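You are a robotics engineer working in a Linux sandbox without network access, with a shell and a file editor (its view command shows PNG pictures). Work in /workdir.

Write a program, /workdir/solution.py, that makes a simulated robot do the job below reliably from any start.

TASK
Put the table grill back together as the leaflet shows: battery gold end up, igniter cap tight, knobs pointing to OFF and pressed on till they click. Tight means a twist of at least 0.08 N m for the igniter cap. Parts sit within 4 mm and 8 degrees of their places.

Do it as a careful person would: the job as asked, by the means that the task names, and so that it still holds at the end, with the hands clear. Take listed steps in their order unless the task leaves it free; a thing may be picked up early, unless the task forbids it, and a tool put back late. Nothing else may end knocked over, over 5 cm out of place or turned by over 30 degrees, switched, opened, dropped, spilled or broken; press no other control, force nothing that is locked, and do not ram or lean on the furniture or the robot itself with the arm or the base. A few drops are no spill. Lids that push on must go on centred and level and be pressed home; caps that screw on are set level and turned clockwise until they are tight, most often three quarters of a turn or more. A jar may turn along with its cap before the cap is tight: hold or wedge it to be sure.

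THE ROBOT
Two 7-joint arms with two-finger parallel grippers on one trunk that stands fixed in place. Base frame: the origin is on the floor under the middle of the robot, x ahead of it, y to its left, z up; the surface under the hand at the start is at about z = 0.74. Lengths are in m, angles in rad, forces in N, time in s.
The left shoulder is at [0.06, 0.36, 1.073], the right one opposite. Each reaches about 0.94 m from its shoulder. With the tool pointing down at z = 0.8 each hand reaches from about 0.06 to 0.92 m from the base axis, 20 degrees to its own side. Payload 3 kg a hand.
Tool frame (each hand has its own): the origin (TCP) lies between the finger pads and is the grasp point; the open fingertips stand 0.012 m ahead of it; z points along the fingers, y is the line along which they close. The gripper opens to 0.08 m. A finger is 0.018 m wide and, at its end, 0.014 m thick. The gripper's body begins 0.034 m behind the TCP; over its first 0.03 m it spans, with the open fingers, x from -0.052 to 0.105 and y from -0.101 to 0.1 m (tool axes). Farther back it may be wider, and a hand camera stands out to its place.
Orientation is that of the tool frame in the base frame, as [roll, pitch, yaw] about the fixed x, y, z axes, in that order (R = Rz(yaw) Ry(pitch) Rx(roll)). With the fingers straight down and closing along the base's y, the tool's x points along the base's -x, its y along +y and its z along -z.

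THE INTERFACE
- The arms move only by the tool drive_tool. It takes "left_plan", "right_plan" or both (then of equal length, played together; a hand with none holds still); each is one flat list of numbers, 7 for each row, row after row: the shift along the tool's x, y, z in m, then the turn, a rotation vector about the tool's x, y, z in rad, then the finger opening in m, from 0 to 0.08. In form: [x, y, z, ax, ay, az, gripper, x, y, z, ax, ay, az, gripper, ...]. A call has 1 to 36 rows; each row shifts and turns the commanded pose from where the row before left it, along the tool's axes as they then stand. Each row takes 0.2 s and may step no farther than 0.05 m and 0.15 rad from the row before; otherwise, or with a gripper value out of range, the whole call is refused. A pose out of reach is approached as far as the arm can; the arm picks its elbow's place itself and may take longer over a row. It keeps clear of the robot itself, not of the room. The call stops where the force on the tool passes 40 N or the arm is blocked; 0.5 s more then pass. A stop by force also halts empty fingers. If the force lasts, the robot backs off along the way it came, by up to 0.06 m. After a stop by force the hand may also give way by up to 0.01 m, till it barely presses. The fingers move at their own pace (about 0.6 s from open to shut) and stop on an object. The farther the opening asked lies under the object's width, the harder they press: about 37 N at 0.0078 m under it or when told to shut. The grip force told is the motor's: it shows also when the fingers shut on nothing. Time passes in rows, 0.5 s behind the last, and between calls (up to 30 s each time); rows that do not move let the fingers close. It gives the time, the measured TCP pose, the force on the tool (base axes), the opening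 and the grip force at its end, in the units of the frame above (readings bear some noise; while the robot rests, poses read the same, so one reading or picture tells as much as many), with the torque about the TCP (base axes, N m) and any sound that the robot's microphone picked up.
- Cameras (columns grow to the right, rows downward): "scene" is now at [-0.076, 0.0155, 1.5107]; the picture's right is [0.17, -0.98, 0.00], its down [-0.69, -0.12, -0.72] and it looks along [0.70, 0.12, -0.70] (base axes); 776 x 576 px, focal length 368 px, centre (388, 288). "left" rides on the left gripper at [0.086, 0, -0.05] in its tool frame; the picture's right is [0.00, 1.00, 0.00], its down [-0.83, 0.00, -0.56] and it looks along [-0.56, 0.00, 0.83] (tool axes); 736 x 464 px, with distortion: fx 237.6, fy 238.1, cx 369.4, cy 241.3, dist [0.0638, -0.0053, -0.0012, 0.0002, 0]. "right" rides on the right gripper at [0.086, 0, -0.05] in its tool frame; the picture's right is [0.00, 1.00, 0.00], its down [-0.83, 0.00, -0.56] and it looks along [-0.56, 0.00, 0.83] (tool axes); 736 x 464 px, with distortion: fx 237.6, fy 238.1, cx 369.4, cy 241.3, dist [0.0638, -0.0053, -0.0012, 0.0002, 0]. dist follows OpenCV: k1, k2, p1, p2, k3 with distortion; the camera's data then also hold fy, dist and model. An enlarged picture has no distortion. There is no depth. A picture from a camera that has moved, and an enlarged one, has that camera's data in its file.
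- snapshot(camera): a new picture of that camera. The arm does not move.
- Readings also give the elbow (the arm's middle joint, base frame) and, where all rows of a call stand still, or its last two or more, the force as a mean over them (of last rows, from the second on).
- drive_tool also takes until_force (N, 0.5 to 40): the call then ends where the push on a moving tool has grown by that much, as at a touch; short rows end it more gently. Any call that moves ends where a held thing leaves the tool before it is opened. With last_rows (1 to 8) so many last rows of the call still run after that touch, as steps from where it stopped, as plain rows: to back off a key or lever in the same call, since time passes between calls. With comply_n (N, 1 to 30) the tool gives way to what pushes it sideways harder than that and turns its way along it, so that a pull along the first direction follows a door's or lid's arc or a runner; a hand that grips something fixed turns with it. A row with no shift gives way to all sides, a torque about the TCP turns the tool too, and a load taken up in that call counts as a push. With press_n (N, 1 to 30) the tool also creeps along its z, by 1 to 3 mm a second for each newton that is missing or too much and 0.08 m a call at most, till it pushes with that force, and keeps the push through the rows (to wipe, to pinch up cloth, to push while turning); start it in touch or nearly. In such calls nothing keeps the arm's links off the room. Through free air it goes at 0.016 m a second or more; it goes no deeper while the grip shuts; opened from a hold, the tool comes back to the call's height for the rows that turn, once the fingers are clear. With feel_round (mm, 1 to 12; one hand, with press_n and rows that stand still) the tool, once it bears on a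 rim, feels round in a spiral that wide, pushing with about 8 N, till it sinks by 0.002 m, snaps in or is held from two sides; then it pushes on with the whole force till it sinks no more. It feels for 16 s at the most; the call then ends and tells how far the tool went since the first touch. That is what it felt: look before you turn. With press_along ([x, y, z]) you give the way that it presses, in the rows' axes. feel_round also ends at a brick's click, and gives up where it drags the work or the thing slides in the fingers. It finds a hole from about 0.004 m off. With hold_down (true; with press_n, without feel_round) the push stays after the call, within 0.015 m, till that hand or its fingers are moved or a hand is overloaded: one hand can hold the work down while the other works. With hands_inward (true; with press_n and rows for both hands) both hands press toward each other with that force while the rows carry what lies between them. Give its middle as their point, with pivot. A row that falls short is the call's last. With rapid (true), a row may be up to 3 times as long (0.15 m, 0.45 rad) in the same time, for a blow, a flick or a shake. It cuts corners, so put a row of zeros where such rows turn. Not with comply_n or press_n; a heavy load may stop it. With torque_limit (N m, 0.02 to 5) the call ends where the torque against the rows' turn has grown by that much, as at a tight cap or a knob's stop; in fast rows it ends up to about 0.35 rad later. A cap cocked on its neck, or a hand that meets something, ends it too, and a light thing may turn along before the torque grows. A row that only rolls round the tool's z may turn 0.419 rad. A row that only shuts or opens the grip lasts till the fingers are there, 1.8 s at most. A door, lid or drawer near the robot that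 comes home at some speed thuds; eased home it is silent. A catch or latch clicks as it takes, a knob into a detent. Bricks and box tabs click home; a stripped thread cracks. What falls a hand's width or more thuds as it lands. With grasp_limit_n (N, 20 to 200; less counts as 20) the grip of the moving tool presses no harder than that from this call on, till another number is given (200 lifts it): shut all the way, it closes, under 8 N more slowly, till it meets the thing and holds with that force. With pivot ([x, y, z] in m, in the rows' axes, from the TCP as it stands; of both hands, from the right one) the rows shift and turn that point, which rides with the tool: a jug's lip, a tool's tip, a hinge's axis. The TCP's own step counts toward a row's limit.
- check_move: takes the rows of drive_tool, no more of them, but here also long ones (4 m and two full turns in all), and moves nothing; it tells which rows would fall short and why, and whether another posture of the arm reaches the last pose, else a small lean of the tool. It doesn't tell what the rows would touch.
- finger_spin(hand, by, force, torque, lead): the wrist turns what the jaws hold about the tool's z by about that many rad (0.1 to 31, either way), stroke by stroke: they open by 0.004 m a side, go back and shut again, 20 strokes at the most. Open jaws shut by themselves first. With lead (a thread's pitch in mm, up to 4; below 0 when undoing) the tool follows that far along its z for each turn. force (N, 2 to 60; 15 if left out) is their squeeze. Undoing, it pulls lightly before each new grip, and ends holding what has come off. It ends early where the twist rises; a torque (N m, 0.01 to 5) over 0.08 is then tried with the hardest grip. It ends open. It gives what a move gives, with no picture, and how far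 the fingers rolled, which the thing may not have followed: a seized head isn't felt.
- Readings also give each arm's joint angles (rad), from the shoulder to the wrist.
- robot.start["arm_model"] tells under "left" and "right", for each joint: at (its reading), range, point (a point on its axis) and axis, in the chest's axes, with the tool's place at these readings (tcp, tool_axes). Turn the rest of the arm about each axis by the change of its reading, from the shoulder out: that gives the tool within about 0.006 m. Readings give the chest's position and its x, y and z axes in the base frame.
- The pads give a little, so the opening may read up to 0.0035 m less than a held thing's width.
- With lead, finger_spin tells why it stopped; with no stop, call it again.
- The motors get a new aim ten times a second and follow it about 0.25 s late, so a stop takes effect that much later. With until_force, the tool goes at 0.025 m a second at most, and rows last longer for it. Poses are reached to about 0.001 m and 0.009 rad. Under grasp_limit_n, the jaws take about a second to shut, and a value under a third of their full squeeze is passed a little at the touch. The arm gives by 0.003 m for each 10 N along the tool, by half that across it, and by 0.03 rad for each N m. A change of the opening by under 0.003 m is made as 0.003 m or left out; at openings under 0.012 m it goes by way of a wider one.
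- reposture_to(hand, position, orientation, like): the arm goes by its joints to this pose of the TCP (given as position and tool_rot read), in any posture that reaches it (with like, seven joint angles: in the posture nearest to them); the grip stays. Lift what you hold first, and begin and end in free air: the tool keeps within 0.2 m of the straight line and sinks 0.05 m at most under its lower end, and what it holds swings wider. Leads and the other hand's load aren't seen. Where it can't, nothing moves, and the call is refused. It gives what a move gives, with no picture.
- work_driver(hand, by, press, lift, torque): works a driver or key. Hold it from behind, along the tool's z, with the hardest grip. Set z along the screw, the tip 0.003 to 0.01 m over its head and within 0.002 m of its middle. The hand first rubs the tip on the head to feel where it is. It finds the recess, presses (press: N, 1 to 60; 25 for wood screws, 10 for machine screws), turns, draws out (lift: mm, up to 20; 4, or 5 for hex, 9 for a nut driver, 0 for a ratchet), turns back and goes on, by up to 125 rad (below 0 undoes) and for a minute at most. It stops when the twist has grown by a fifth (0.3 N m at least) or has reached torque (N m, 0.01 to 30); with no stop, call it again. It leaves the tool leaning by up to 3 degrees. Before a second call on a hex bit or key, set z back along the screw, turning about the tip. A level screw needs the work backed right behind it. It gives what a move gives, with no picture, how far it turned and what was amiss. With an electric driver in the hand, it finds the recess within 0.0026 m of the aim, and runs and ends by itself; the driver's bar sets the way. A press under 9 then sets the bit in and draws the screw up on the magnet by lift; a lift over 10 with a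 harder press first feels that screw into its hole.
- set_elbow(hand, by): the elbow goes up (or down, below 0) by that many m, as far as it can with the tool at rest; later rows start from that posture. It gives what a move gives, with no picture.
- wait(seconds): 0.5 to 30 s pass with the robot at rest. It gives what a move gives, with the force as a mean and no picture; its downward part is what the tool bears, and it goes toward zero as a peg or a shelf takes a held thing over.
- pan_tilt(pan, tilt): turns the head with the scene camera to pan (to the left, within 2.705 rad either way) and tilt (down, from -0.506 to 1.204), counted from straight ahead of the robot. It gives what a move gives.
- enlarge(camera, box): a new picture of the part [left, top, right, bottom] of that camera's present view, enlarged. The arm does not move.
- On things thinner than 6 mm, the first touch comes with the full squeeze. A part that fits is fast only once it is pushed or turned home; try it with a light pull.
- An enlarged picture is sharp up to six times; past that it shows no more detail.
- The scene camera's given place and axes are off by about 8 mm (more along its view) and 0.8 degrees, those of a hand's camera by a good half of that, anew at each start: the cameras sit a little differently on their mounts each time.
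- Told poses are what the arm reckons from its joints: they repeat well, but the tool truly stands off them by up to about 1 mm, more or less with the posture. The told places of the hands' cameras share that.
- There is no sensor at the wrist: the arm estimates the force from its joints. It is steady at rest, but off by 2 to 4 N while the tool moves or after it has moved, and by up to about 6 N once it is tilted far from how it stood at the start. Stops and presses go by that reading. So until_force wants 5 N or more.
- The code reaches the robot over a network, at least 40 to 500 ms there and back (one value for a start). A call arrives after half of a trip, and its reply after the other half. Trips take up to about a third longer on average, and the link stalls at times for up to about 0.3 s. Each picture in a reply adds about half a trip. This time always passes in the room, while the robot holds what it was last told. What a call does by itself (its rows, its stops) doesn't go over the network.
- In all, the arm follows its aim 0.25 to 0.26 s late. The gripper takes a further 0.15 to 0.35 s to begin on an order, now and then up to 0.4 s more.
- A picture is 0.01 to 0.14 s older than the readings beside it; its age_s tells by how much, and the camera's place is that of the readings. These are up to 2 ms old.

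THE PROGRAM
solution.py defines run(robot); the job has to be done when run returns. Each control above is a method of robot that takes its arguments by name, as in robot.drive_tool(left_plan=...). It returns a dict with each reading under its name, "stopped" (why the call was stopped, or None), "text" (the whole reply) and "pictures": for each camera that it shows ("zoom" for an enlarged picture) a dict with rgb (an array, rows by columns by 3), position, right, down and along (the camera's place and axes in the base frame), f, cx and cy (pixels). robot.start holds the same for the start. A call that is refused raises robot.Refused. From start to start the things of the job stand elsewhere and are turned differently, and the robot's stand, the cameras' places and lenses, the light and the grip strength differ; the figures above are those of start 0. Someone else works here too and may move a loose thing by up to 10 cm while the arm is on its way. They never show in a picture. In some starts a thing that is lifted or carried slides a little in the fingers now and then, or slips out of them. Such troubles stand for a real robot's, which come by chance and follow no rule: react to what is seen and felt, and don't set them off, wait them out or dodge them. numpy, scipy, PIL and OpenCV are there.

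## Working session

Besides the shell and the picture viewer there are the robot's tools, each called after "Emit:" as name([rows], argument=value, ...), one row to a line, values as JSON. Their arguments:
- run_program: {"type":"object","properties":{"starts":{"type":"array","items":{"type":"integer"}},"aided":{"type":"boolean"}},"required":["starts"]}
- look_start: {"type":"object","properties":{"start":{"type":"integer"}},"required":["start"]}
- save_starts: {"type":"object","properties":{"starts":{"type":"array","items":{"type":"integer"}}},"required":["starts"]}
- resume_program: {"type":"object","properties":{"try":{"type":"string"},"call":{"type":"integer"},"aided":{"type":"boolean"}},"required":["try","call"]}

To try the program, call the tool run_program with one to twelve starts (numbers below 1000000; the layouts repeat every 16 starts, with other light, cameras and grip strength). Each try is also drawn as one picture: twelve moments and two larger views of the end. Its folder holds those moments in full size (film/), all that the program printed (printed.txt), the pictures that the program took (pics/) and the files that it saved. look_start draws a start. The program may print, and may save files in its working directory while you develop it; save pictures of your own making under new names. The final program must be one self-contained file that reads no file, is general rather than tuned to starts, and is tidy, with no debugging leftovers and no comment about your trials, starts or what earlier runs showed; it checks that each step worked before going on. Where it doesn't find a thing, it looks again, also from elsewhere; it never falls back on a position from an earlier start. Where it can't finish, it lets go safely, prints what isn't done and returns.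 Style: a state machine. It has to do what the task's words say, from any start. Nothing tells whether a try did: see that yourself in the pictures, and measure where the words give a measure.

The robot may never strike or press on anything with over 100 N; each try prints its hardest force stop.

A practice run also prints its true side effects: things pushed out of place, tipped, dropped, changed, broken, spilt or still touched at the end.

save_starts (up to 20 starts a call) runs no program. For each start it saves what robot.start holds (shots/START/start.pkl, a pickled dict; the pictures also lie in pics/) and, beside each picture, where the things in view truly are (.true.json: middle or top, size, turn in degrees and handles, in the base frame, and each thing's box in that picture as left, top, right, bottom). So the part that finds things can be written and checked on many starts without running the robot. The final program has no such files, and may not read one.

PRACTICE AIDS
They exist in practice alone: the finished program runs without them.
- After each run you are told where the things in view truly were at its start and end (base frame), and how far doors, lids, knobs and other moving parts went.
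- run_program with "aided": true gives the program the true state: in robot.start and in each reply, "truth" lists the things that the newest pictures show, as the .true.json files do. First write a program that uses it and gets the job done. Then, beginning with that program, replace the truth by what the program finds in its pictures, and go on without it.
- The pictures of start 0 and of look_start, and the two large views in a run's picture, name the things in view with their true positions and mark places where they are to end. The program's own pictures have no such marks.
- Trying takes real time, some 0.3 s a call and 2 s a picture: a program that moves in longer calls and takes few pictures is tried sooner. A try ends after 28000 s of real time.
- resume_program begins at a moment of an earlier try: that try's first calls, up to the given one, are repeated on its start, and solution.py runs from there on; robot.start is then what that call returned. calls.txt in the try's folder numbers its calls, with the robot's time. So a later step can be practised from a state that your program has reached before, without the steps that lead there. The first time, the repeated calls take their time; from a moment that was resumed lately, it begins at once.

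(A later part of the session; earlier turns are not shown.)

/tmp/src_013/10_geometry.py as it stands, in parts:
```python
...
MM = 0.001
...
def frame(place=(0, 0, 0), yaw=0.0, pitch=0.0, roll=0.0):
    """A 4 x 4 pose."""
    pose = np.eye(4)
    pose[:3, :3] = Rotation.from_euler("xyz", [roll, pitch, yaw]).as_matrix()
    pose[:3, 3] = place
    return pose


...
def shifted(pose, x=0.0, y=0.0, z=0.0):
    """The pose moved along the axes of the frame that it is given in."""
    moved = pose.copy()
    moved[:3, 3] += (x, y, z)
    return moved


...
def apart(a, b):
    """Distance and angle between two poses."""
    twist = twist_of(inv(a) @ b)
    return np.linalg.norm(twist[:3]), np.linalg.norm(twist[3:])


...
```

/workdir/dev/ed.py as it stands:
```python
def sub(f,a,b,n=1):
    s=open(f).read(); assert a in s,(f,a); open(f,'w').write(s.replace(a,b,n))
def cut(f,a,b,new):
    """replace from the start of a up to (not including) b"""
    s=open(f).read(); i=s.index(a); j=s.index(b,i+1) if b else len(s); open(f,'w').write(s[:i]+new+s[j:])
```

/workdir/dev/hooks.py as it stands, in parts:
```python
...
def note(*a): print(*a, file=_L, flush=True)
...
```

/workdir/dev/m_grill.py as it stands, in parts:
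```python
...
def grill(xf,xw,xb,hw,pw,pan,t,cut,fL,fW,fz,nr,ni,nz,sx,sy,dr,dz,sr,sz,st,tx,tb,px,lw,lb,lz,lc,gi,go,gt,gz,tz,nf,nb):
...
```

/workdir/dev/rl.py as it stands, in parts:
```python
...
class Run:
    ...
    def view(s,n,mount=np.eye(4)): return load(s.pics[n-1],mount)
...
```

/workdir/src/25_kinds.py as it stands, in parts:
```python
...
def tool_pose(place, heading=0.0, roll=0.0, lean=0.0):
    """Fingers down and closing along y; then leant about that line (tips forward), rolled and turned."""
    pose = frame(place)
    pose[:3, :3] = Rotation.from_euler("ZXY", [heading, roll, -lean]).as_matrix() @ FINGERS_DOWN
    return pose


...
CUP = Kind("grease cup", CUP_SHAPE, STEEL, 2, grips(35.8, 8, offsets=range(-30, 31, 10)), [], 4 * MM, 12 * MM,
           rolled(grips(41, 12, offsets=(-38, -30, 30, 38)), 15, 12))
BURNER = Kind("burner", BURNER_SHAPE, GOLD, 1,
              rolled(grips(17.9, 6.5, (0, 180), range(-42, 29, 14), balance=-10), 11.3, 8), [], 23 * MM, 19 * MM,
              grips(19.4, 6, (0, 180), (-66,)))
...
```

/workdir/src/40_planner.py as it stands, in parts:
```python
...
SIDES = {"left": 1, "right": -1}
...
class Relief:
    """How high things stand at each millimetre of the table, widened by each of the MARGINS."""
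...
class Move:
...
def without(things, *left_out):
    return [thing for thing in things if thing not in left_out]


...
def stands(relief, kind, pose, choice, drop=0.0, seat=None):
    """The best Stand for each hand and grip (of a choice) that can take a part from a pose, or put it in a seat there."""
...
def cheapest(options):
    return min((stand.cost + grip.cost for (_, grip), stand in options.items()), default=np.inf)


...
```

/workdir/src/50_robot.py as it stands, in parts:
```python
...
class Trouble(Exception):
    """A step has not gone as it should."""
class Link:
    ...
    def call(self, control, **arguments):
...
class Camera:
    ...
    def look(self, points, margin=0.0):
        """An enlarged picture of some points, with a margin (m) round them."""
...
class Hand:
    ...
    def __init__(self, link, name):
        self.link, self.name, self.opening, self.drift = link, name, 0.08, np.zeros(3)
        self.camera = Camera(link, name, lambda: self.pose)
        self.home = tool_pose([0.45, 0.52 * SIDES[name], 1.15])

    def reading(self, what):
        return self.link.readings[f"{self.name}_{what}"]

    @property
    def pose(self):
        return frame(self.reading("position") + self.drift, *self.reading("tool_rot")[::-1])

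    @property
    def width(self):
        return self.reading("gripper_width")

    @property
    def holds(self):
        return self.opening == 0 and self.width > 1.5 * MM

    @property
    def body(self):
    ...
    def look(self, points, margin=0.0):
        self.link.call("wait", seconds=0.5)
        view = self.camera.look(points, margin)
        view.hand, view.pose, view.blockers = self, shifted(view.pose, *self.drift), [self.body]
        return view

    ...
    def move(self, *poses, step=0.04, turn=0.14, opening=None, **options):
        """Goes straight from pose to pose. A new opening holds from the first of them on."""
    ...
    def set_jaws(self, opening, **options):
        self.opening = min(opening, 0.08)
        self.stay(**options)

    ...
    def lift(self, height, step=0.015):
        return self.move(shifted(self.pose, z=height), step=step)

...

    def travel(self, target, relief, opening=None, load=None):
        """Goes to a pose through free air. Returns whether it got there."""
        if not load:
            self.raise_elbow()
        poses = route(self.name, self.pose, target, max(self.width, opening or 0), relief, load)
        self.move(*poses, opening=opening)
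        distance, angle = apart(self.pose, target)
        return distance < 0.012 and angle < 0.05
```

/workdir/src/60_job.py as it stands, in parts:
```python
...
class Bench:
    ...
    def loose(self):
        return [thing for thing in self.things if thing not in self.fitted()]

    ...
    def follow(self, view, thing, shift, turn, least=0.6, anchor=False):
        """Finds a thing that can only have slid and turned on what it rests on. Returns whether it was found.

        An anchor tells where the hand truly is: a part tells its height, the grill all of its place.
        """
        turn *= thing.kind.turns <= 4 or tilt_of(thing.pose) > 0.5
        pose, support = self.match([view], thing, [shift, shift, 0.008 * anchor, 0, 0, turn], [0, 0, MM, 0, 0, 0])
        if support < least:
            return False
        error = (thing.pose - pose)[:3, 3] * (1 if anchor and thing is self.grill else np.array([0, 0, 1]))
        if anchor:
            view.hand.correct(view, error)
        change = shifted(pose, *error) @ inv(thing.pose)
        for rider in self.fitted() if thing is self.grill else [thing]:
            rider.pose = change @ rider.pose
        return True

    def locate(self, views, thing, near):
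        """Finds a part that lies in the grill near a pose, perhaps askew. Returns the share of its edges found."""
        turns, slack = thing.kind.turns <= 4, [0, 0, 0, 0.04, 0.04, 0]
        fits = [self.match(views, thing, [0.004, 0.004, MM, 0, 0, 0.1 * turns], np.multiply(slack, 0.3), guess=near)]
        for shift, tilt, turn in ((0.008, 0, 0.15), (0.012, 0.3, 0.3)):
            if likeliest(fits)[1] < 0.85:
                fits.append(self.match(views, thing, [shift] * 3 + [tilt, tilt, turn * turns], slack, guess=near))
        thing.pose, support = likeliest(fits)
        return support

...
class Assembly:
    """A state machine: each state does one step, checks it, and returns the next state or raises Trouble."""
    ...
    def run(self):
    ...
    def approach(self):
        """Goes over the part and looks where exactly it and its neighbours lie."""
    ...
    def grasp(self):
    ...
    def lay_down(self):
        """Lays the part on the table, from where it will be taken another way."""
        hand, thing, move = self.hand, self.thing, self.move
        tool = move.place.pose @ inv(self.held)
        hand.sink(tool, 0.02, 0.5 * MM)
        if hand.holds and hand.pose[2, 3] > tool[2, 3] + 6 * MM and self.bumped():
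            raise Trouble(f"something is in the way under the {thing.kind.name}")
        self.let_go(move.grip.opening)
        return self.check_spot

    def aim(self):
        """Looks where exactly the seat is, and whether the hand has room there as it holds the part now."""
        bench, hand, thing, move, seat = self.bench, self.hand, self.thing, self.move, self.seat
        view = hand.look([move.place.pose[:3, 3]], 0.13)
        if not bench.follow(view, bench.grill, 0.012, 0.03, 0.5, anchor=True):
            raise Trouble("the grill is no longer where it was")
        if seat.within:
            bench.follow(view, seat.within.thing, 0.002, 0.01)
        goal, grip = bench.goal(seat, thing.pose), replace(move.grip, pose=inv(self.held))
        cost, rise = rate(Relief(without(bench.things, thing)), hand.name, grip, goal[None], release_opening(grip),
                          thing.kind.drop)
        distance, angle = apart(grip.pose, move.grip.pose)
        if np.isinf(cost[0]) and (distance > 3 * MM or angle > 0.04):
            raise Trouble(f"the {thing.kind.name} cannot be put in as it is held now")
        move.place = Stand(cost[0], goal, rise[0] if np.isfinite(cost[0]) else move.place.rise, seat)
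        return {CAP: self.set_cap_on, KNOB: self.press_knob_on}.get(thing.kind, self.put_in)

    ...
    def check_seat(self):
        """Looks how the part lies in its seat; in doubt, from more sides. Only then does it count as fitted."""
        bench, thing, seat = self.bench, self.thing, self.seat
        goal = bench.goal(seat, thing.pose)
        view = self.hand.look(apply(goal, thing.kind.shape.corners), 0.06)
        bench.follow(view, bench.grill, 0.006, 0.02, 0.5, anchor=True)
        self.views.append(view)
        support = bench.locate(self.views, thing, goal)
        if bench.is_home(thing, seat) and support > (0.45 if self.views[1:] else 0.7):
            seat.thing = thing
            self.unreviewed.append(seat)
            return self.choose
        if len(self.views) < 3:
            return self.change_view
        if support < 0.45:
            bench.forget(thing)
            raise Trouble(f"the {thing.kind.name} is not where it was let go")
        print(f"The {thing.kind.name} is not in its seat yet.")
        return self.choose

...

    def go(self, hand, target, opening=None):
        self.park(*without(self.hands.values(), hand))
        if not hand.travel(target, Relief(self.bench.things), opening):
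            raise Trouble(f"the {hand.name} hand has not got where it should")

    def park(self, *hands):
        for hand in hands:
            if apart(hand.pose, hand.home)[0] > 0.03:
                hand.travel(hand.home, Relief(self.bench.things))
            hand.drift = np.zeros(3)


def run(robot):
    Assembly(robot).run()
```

```bash
cd /workdir && grep -h -B12 "passed 40\|force on the tool pass\|blocked" runs/014_start28/log.txt | grep -v "^     err" | cut -c1-170 | tail -12; python3 dev/lg.py 014_start31 520 540 | grep "fit\|HOME\|PRESS\|heard" | cut -c1-150; python3 dev/lg.py 014_start24 30 60 | grep "cup\|HOME\|PUT\|stopped" | cut -c1-150
```

```text
   fit181 pic104 grate s=0.84 mm [ 0.7 -0.7 -0.2] deg [ 0.   0.1 -0.2]
   fit182 pic104 grate s=0.84 mm [ 0.7 -0.7 -0.2] deg [ 0.   0.1 -0.2]
  HOME ['aside 1.0 proud 0.3 turned 0.2'] drift [-0.8 -0.4  0.5]
CHOOSE after call 439
  MOVE grate l w0 l-0 r0 x0 (0.822,0.372 h-44 c0.1)->(0.794,0.451 h-44 c0.5) up0 RELAY cpu 5
APPROACH after call 439
  c440 t870 l 15  z=84.8 w=0.0 F [1.8 0.2 1. ] e1.16 j3=-0.5  left joints allow a turn about the tool's z of: [2.967, -3.142]
   fit183 pic105 grate s=0.87 mm [-2.   0.5  0.5] deg [0.  0.  0.1]
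SLIDE after call 442
  c443 t875 l 14 {'until_force': 8} z=22.6 w=0.0 F [2.  0.3 1.1] e1.13 j3=-0.5  left joints allow a turn about the tool's z of: [2.967, -3.142]
  c444 t876 l 10 {'press_n': 8} z=19.5 w=0.0 F [ 1.5 -0.5  2.1] e1.12 j3=-0.5 stopped in row 3 (left hand): the force on the tool passed its limit at 40 N (the readings a
PRESS_KNOB_ON after call 521
 c525 t1164 r 10 {'press_n': 18} z=88.0 w=11.3 F [-9.7 -6.9 17.1] e1.16 j3=2.5 | heard: snap
 fit204 pic119 grill s=0.82 mm [0.2 -0.3 0.4] deg [0 0 -0.]
 fit205 pic119 knob s=0.83 mm [-0.4 -0.2 -0.5] deg [0.1 -0.1 -0.1]
 fit206 pic119 knob s=0.83 mm [-0.4 -0.2 -0.5] deg [0.1 -0.1 0 ]
 fit207 pic119 knob s=0.83 mm [-0.4 -0.2 -0.5] deg [0.1 -0.1 0 ]
 HOME ['aside 0.5 proud 0.5 turned 0.1'] drift [-0.3 0.3 -0.3]
 fit208 pic120 grill s=0.79 mm [0.3 1.9 5.8] deg [0 0 -0.1]
 fit209 pic120 knob s=0.67 mm [-0.1 -3.7 -0.2] deg [0.4 0.1 -0.3]
 fit210 pic120 knob s=0.94 mm [-1.5 -2.3 -6.0 ] deg [-0.5 -0.3 -0.7]
 HOME ['aside 2.2 proud 6.6 turned 1.0'] drift [-0.6 -1.6 -6.2]
 fit211 pic121 grill s=0.62 mm [-0.4 0.4 -0.4] deg [0 0 -0.1]
 fit212 pic120+121 knob s=0.58 mm [-0.8 -1.2 -1.2] deg [-0.1 -0.1 -2.9]
 fit213 pic120+121 knob s=0.80 mm [-0.4 -2.0 -5.6] deg [0.2 0.2 -0.2]
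 fit214 pic120+121 knob s=0.85 mm [-0.6 -2.0 -5.7] deg [0.4 -1.5 -0.2]
 HOME ['aside 2.1 proud 5.7 turned 0.3'] drift [-0.1 -2.1 -5.8]
 fit215 pic122 grill s=0.92 mm [0.1 -2.8 -5.8] deg [0 0 0.2]
 fit216 pic120+121+122 knob s=0.50 mm [0 -0.2 -0.9] deg [0.4 0.1 0.9]
 fit217 pic120+121+122 knob s=0.69 mm [-0.2 -2.1 -5.7] deg [0.3 1.2 0.1]
 fit218 pic120+121+122 knob s=0.68 mm [-0.6 -2.1 -5.7] deg [0.6 -1.7 0 ]
 HOME ['aside 1.9 proud 6.1 turned 1.3'] drift [-0.2 0.8 0 ]
 MOVE grease cup r w36 l5 r0 x-30 (0.801,-0.201 h-5 c1.1)->(0.733,082 h2 c1.3) up0 cpu 1
 fit16 pic17 grease cup s=0.88 mm [3.5 -0.3 -1.2] deg [0 0 -0.1]
 fit19 pic18 grease cup s=0.84 mm [1.2 -0.1 -0.8] deg [0.3 0.3 0.3]
PUT_IN after call 46
 c48 t96 r 6 uf z=52.2 w=35.6 F [-2.6 1.0 0.1] e1.10 j3=0.3 stopped in row 5 (right hand): the force on the tool changed by as much as was asked; the 
 fit21 pic20 grease cup s=0.86 mm [0.7 0 -0.3] deg [0.2 -0.3 0.2]
PUT_IN after call 53
 fit24 pic22 grease cup s=0.77 mm [1.6 0.7 1.8] deg [0.1 -0.6 0.2]
 fit25 pic22 grease cup s=0.84 mm [6.2 0.9 3.0 ] deg [-0.1 -1.6 0.2]
 fit26 pic22 grease cup s=0.87 mm [1.8 0.7 3.5] deg [0.5 -4.8 0.1]
 HOME ['aside 6.3 proud 4.2 turned 1.6'] drift [-1.0 -0.1 0.4]
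 fit28 pic22+23 grease cup s=0.74 mm [2.6 0.2 0.8] deg [0 -0.8 -0.6]
 fit29 pic22+23 grease cup s=0.72 mm [4.0 0.6 3.4] deg [-0.5 -1.0 -0.2]
 fit30 pic22+23 grease cup s=0.83 mm [1.7 0.6 3.3] deg [0.2 -4.6 0.1]
 HOME ['aside 1.9 proud 7.0 turned 4.6'] drift [1.3 1.3 0 ]
```

```bash
cd /workdir && cat > /tmp/e.py <<'EOF'
exec(open('dev/ed.py').read())
f='src/50_robot.py'
sub(f,'tool_pose([0.45, 0.52 * SIDES[name], 1.15])','tool_pose([0.5, 0.8 * SIDES[name], 1.12])')
sub(f,'''    def travel(''','''    def park(self, relief):
        """Goes out of the scene camera's view, and back into the arm's plain posture."""
        if apart(self.pose, self.home)[0] > 0.03:
            self.travel(self.home, relief)
        self.drift, swing = np.zeros(3), -SIDES[self.name] * math.pi / 4
        if abs(self.reading("joint angles")[2]) > 0.35 and apart(self.pose, self.home)[0] < 0.03:
            self.link.call("reposture_to", hand=self.name, position=self.home[:3, 3].tolist(),
                           orientation=[math.pi, 0.0, math.pi], like=[swing, 0.3, 0.0, 1.5, 0.0, 1.35, swing])

    def travel(''')
f='src/60_job.py'
cut(f,'    def go(','def run(robot)','''    def go(self, hand, target, opening=None):
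        self.park(*(other for other in self.hands.values() if other is not hand or hand.twisted))
        if not hand.travel(target, Relief(self.bench.things), opening):
            raise Trouble(f"the {hand.name} hand has not got where it should")

    def park(self, *hands):
        for hand in hands:
            hand.park(Relief(self.bench.things))


''')
sub('src/50_robot.py','''    @property
    def body(''','''    @property
    def twisted(self):
        return abs(self.reading("joint angles")[2]) > 1.3

    @property
    def body(''')
sub(f,'0.008 * anchor','0.003 * anchor')
sub(f,'tool[2, 3] + 6 * MM and','tool[2, 3] + 11 * MM and')
sub(f,'''            bench.follow(view, bench.grill, 0.012, 0.03, 0.5, anchor=True)
        while''','''            bench.anchor(view)
        while''')
sub(f,'if not bench.follow(view, bench.grill, 0.012, 0.03, 0.5, anchor=True):','if not bench.anchor(view):')
sub(f,'bench.follow(view, bench.grill, 0.006, 0.02, 0.5, anchor=True)','bench.anchor(view)')
sub(f,'''    def locate(''','''    def anchor(self, view):
        """Finds the grill in a hand's view. Returns whether it is still about where it was."""
        return any(self.follow(view, self.grill, shift, 3 * shift, least, anchor=True)
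                   for shift, least in ((0.004, 0.62), (0.012, 0.5)))

    def locate(''')
EOF
python3 /tmp/e.py; cat > dev/x_chaos.py <<'EOF'

import random
_choose = Assembly.choose
def _chaos(self):
    if getattr(self, "tumbled", False): return None if STOP else _choose(self)
    self.tumbled = True; b = self.bench; rnd = random.Random(int(b.grill.pose[0, 3] * 1e6)); left = dict(WHAT)
    for thing in sorted(b.loose(), key=lambda t: t.pose[0, 3]):
        if left.get(thing.kind.name, 0) <= 0: continue
        picks = stands(Relief(without(b.things, thing)), thing.kind, thing.pose, thing.kind.grips)
        if cheapest(picks) > 2.5 or thing.pose[0, 3] < 0.63: continue
        key = min(picks, key=lambda k: picks[k].cost + k[1].cost); self.move = Move(thing, *key, picks[key], picks[key]); self.hand, self.thing = self.hands[key[0]], thing; thing.pose = picks[key].pose
        try:
            if self.approach() != self.grasp: continue
            self.grasp(); h = self.hand; p = shifted(h.pose, z=0.03); a = rnd.uniform(0.6, 1.0)
            sg = 1 if p[0, 0] < 0 else -1
            q = p @ (frame(roll=rnd.choice([-1, 1]) * 0.85) if thing.kind is BURNER or thing.kind is CUP else frame(pitch=-a * sg))
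            h.move(p, q); h.set_jaws(key[1].width + 0.03); h.lift(0.03); h.move(shifted(p, z=0.02)); h.look([thing.pose[:3, 3]], 0.09); note("DROPPED", thing.kind.name, "pic", _N["pic"])
            self.held = None; left[thing.kind.name] -= 1
        except Trouble as t: note("skip", t); self.held = None
    return self.survey
_chaos.__name__ = "choose"; Assembly.choose = _chaos
WHAT = {"briquette": 3, "grease cup": 1, "igniter cap": 1, "knob": 2, "battery": 1, "burner": 2}
STOP = True
EOF
python3 dev/build.py -p 6 -x dev/x_chaos.py
```

```text
1916 lines
```

Emit:
run_program(starts=[34,36,37,39], aided=true)

```text
start 34: the program ran to its end; ended at 414 s after 201 calls; force stops 0; side effects: none; picture: runs/015_start34/film.png
truly, at the start (base frame, m): table grill middle [0.766, 0.048, 0.788], turned -109.0 degrees; grease cup middle [0.854, -0.342, 0.751], turned -87.0 degrees; burner tube middle [0.738, 0.383, 0.75], turned -101.0 degrees; briquette tray middle [0.922, 0.371, 0.746], turned -93.0 degrees; cooking grate middle [0.707, 0.293, 0.757], turned -95.0 degrees; ceramic briquette middle [0.598, -0.117, 0.752], turned -95.0 degrees; ceramic briquette middle [0.699, -0.134, 0.752], turned -101.0 degrees; ceramic briquette middle [0.778, -0.151, 0.752], turned -91.0 degrees; ceramic briquette middle [0.829, -0.161, 0.752], turned -98.0 degrees; burner tube middle [0.739, 0.444, 0.75], turned -92.0 degrees; briquette tray middle [0.814, 0.537, 0.746], turned -66.0 degrees; cooking grate middle [0.93, 0.252, 0.757], turned -92.0 degrees; ceramic briquette middle [0.624, -0.192, 0.752], turned -76.0 degrees; ceramic briquette middle [0.692, -0.223, 0.752], turned -98.0 degrees; ceramic briquette middle [0.762, -0.207, 0.752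], turned -94.0 degrees; ceramic briquette middle [0.862, -0.242, 0.752], turned -60.0 degrees
truly, at the end (base frame, m): table grill middle [0.766, 0.048, 0.788], turned -109.0 degrees; grease cup middle [0.84, -0.346, 0.751], turned -68.0 degrees; burner tube middle [0.733, 0.378, 0.75], turned -13.0 degrees; briquette tray middle [0.922, 0.371, 0.746], turned -93.0 degrees; cooking grate middle [0.707, 0.293, 0.757], turned -95.0 degrees; ceramic briquette middle [0.598, -0.117, 0.752], turned -95.0 degrees; ceramic briquette middle [0.717, -0.098, 0.752], turned -66.0 degrees; ceramic briquette middle [0.779, -0.145, 0.752], turned -100.0 degrees; ceramic briquette middle [0.829, -0.161, 0.752], turned -98.0 degrees; burner tube middle [0.74, 0.462, 0.75], turned 90.0 degrees; briquette tray middle [0.814, 0.537, 0.746], turned -66.0 degrees; cooking grate middle [0.93, 0.252, 0.757], turned -92.0 degrees; ceramic briquette middle [0.624, -0.192, 0.752], turned -76.0 degrees; ceramic briquette middle [0.687, -0.223, 0.756], turned -98.0 degrees; ceramic briquette middle [0.759, -0.195, 0.752], turned -84.0 degrees; ceramic briquette middle [0.862, -0.242, 0.752], turned -60.0 degrees
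Not fitted: grease cup, burner, burner, tray, tray, briquette, briquette, briquette, briquette, briquette, briquette, briquette, briquette, grate, grate, battery, igniter cap, knob, knob.

start 36: the program ran to its end; ended at 394 s after 184 calls; force stops 1, the hardest at 48 N; side effects: none; picture: runs/015_start36/film.png
truly, at the start (base frame, m): table grill middle [0.746, 0.041, 0.788], turned -101.0 degrees; grease cup middle [0.758, -0.332, 0.751], turned -105.0 degrees; burner tube middle [0.688, 0.355, 0.75], turned -84.0 degrees; briquette tray middle [0.927, 0.349, 0.746], turned -102.0 degrees; cooking grate middle [0.676, 0.252, 0.757], turned -97.0 degrees; ceramic briquette middle [0.606, -0.119, 0.752], turned -111.0 degrees; ceramic briquette middle [0.677, -0.134, 0.752], turned -83.0 degrees; ceramic briquette middle [0.742, -0.143, 0.752], turned -98.0 degrees; ceramic briquette middle [0.807, -0.171, 0.752], turned -94.0 degrees; burner tube middle [0.712, 0.424, 0.75], turned -95.0 degrees; briquette tray middle [0.818, 0.495, 0.746], turned -120.0 degrees; cooking grate middle [0.914, 0.232, 0.757], turned -92.0 degrees; ceramic briquette middle [0.6, -0.183, 0.752], turned -112.0 degrees; ceramic briquette middle [0.66, -0.214, 0.752], turned -83.0 degrees; ceramic briquette middle [0.72, -0.213, 0.752], turned -100.0 degrees; ceramic briquette middle [0.828, -0.259, 0.752], turned -115.0 degrees
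truly, at the end (base frame, m): table grill middle [0.746, 0.041, 0.788], turned -101.0 degrees; grease cup middle [0.776, -0.314, 0.751], turned -133.0 degrees; burner tube middle [0.682, 0.388, 0.75], turned 15.0 degrees; briquette tray middle [0.927, 0.349, 0.746], turned -102.0 degrees; cooking grate middle [0.676, 0.252, 0.757], turned -97.0 degrees; ceramic briquette middle [0.606, -0.119, 0.752], turned -111.0 degrees; ceramic briquette middle [0.709, -0.173, 0.752], turned 90.0 degrees; ceramic briquette middle [0.749, -0.091, 0.76], turned 78.0 degrees; ceramic briquette middle [0.807, -0.171, 0.752], turned -94.0 degrees; burner tube middle [0.712, 0.429, 0.75], turned -91.0 degrees; briquette tray middle [0.818, 0.495, 0.746], turned -120.0 degrees; cooking grate middle [0.914, 0.232, 0.757], turned -92.0 degrees; ceramic briquette middle [0.6, -0.183, 0.752], turned -112.0 degrees; ceramic briquette middle [0.67, -0.215, 0.752], turned -119.0 degrees; ceramic briquette middle [0.725, -0.229, 0.752], turned -83.0 degrees; ceramic briquette middle [0.828, -0.259, 0.752], turned -115.0 degrees
Not fitted: grease cup, burner, burner, tray, tray, briquette, briquette, briquette, briquette, briquette, briquette, briquette, briquette, grate, grate, battery, igniter cap, knob, knob.

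start 37: the program ran to its end; ended at 399 s after 191 calls; force stops 0; side effects: none; picture: runs/015_start37/film.png
truly, at the start (base frame, m): table grill middle [0.713, 0.092, 0.788], turned -92.0 degrees; grease cup middle [0.837, -0.268, 0.751], turned -84.0 degrees; burner tube middle [0.684, 0.41, 0.75], turned -79.0 degrees; briquette tray middle [0.913, 0.429, 0.746], turned -97.0 degrees; cooking grate middle [0.667, 0.305, 0.757], turned -98.0 degrees; ceramic briquette middle [0.633, -0.063, 0.752], turned -93.0 degrees; ceramic briquette middle [0.696, -0.068, 0.752], turned -83.0 degrees; ceramic briquette middle [0.751, -0.098, 0.752], turned -97.0 degrees; ceramic briquette middle [0.827, -0.073, 0.752], turned -63.0 degrees; burner tube middle [0.739, 0.483, 0.75], turned -100.0 degrees; briquette tray middle [0.793, 0.564, 0.746], turned -106.0 degrees; cooking grate middle [0.887, 0.315, 0.757], turned -97.0 degrees; ceramic briquette middle [0.613, -0.172, 0.752], turned -71.0 degrees; ceramic briquette middle [0.686, -0.149, 0.752], turned -104.0 degrees; ceramic briquette middle [0.745, -0.166, 0.752], turned -91.0 degrees; ceramic briquette middle [0.827, -0.173, 0.752], turned -103.0 degrees
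truly, at the end (base frame, m): 
Not fitted: grease cup, burner, burner, tray, tray, briquette, briquette, briquette, briquette, briquette, briquette, briquette, briquette, grate, grate, battery, igniter cap, knob, knob.

start 39: the program ran to its end; ended at 357 s after 177 calls; force stops 0; side effects: none; picture: runs/015_start39/film.png
truly, at the start (base frame, m): table grill middle [0.709, 0.08, 0.788], turned -86.0 degrees; grease cup middle [0.805, -0.286, 0.751], turned -99.0 degrees; burner tube middle [0.671, 0.412, 0.75], turned -85.0 degrees; briquette tray middle [0.855, 0.411, 0.746], turned -91.0 degrees; cooking grate middle [0.656, 0.302, 0.757], turned -94.0 degrees; ceramic briquette middle [0.617, -0.102, 0.752], turned -77.0 degrees; ceramic briquette middle [0.675, -0.116, 0.752], turned -85.0 degrees; ceramic briquette middle [0.758, -0.091, 0.752], turned -97.0 degrees; ceramic briquette middle [0.849, -0.127, 0.752], turned -102.0 degrees; burner tube middle [0.685, 0.505, 0.75], turned -61.0 degrees; briquette tray middle [0.912, 0.518, 0.746], turned -97.0 degrees; cooking grate middle [0.856, 0.3, 0.757], turned -93.0 degrees; ceramic briquette middle [0.606, -0.164, 0.752], turned -80.0 degrees; ceramic briquette middle [0.682, -0.197, 0.752], turned -73.0 degrees; ceramic briquette middle [0.757, -0.156, 0.752], turned -86.0 degrees; ceramic briquette middle [0.846, -0.208, 0.752], turned -76.0 degrees
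truly, at the end (base frame, m): table grill middle [0.709, 0.08, 0.788], turned -86.0 degrees; grease cup middle [0.805, -0.287, 0.751], turned -99.0 degrees; burner tube middle [0.673, 0.377, 0.75], turned -178.0 degrees; briquette tray middle [0.855, 0.411, 0.746], turned -91.0 degrees; cooking grate middle [0.656, 0.302, 0.757], turned -94.0 degrees; ceramic briquette middle [0.617, -0.102, 0.752], turned -77.0 degrees; ceramic briquette middle [0.675, -0.116, 0.752], turned -85.0 degrees; ceramic briquette middle [0.759, -0.066, 0.752], turned -106.0 degrees; ceramic briquette middle [0.849, -0.127, 0.752], turned -102.0 degrees; burner tube middle [0.672, 0.517, 0.75], turned -134.0 degrees; briquette tray middle [0.912, 0.518, 0.746], turned -97.0 degrees; cooking grate middle [0.856, 0.3, 0.757], turned -93.0 degrees; ceramic briquette middle [0.606, -0.164, 0.752], turned -80.0 degrees; ceramic briquette middle [0.699, -0.194, 0.752], turned -92.0 degrees; ceramic briquette middle [0.784, -0.234, 0.752], turned 156.0 degrees; ceramic briquette middle [0.846, -0.208, 0.752], turned -76.0 degrees
Not fitted: grease cup, burner, burner, tray, tray, briquette, briquette, briquette, briquette, briquette, briquette, briquette, briquette, grate, grate, battery, igniter cap, knob, knob.
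```

```bash
cd /workdir && ls && wc -l src/*.py && ls dev && ls runs 2>/dev/null | tail -20
```

```text
data
dev
pics
runs
shots
solution.py
src
start0
  218 src/10_geometry.py
   99 src/20_shapes.py
  118 src/25_kinds.py
  188 src/30_vision.py
  162 src/35_finder.py
  376 src/40_planner.py
  158 src/50_robot.py
  485 src/60_job.py
 1804 total
build.py
e1.py
e2.py
e3.py
e4.py
e5.py
e6.py
ed.py
explib.py
grill.json
he0.npy
hl.npy
hooks.py
hr.npy
lg.py
lib.py
m_grill.py
m_knob.py
m_new.py
m_pad.py
m_parts.py
m_right.py
meas.py
mont.py
rl.py
sf.py
shapefit.py
t3.py
t_cal.py
t_col.py
t_cup.py
t_err.py
t_find.py
t_geo.py
t_hard.py
t_no.py
t_plan.py
t_post.py
t_re.py
t_stat.py
t_truth.py
x_chaos.py
013_start5
013_start6
013_start8
013_start9
014_start17
014_start18
014_start19
014_start21
014_start22
014_start24
014_start25
014_start26
014_start28
014_start29
014_start30
014_start31
015_start34
015_start36
015_start37
015_start39
```

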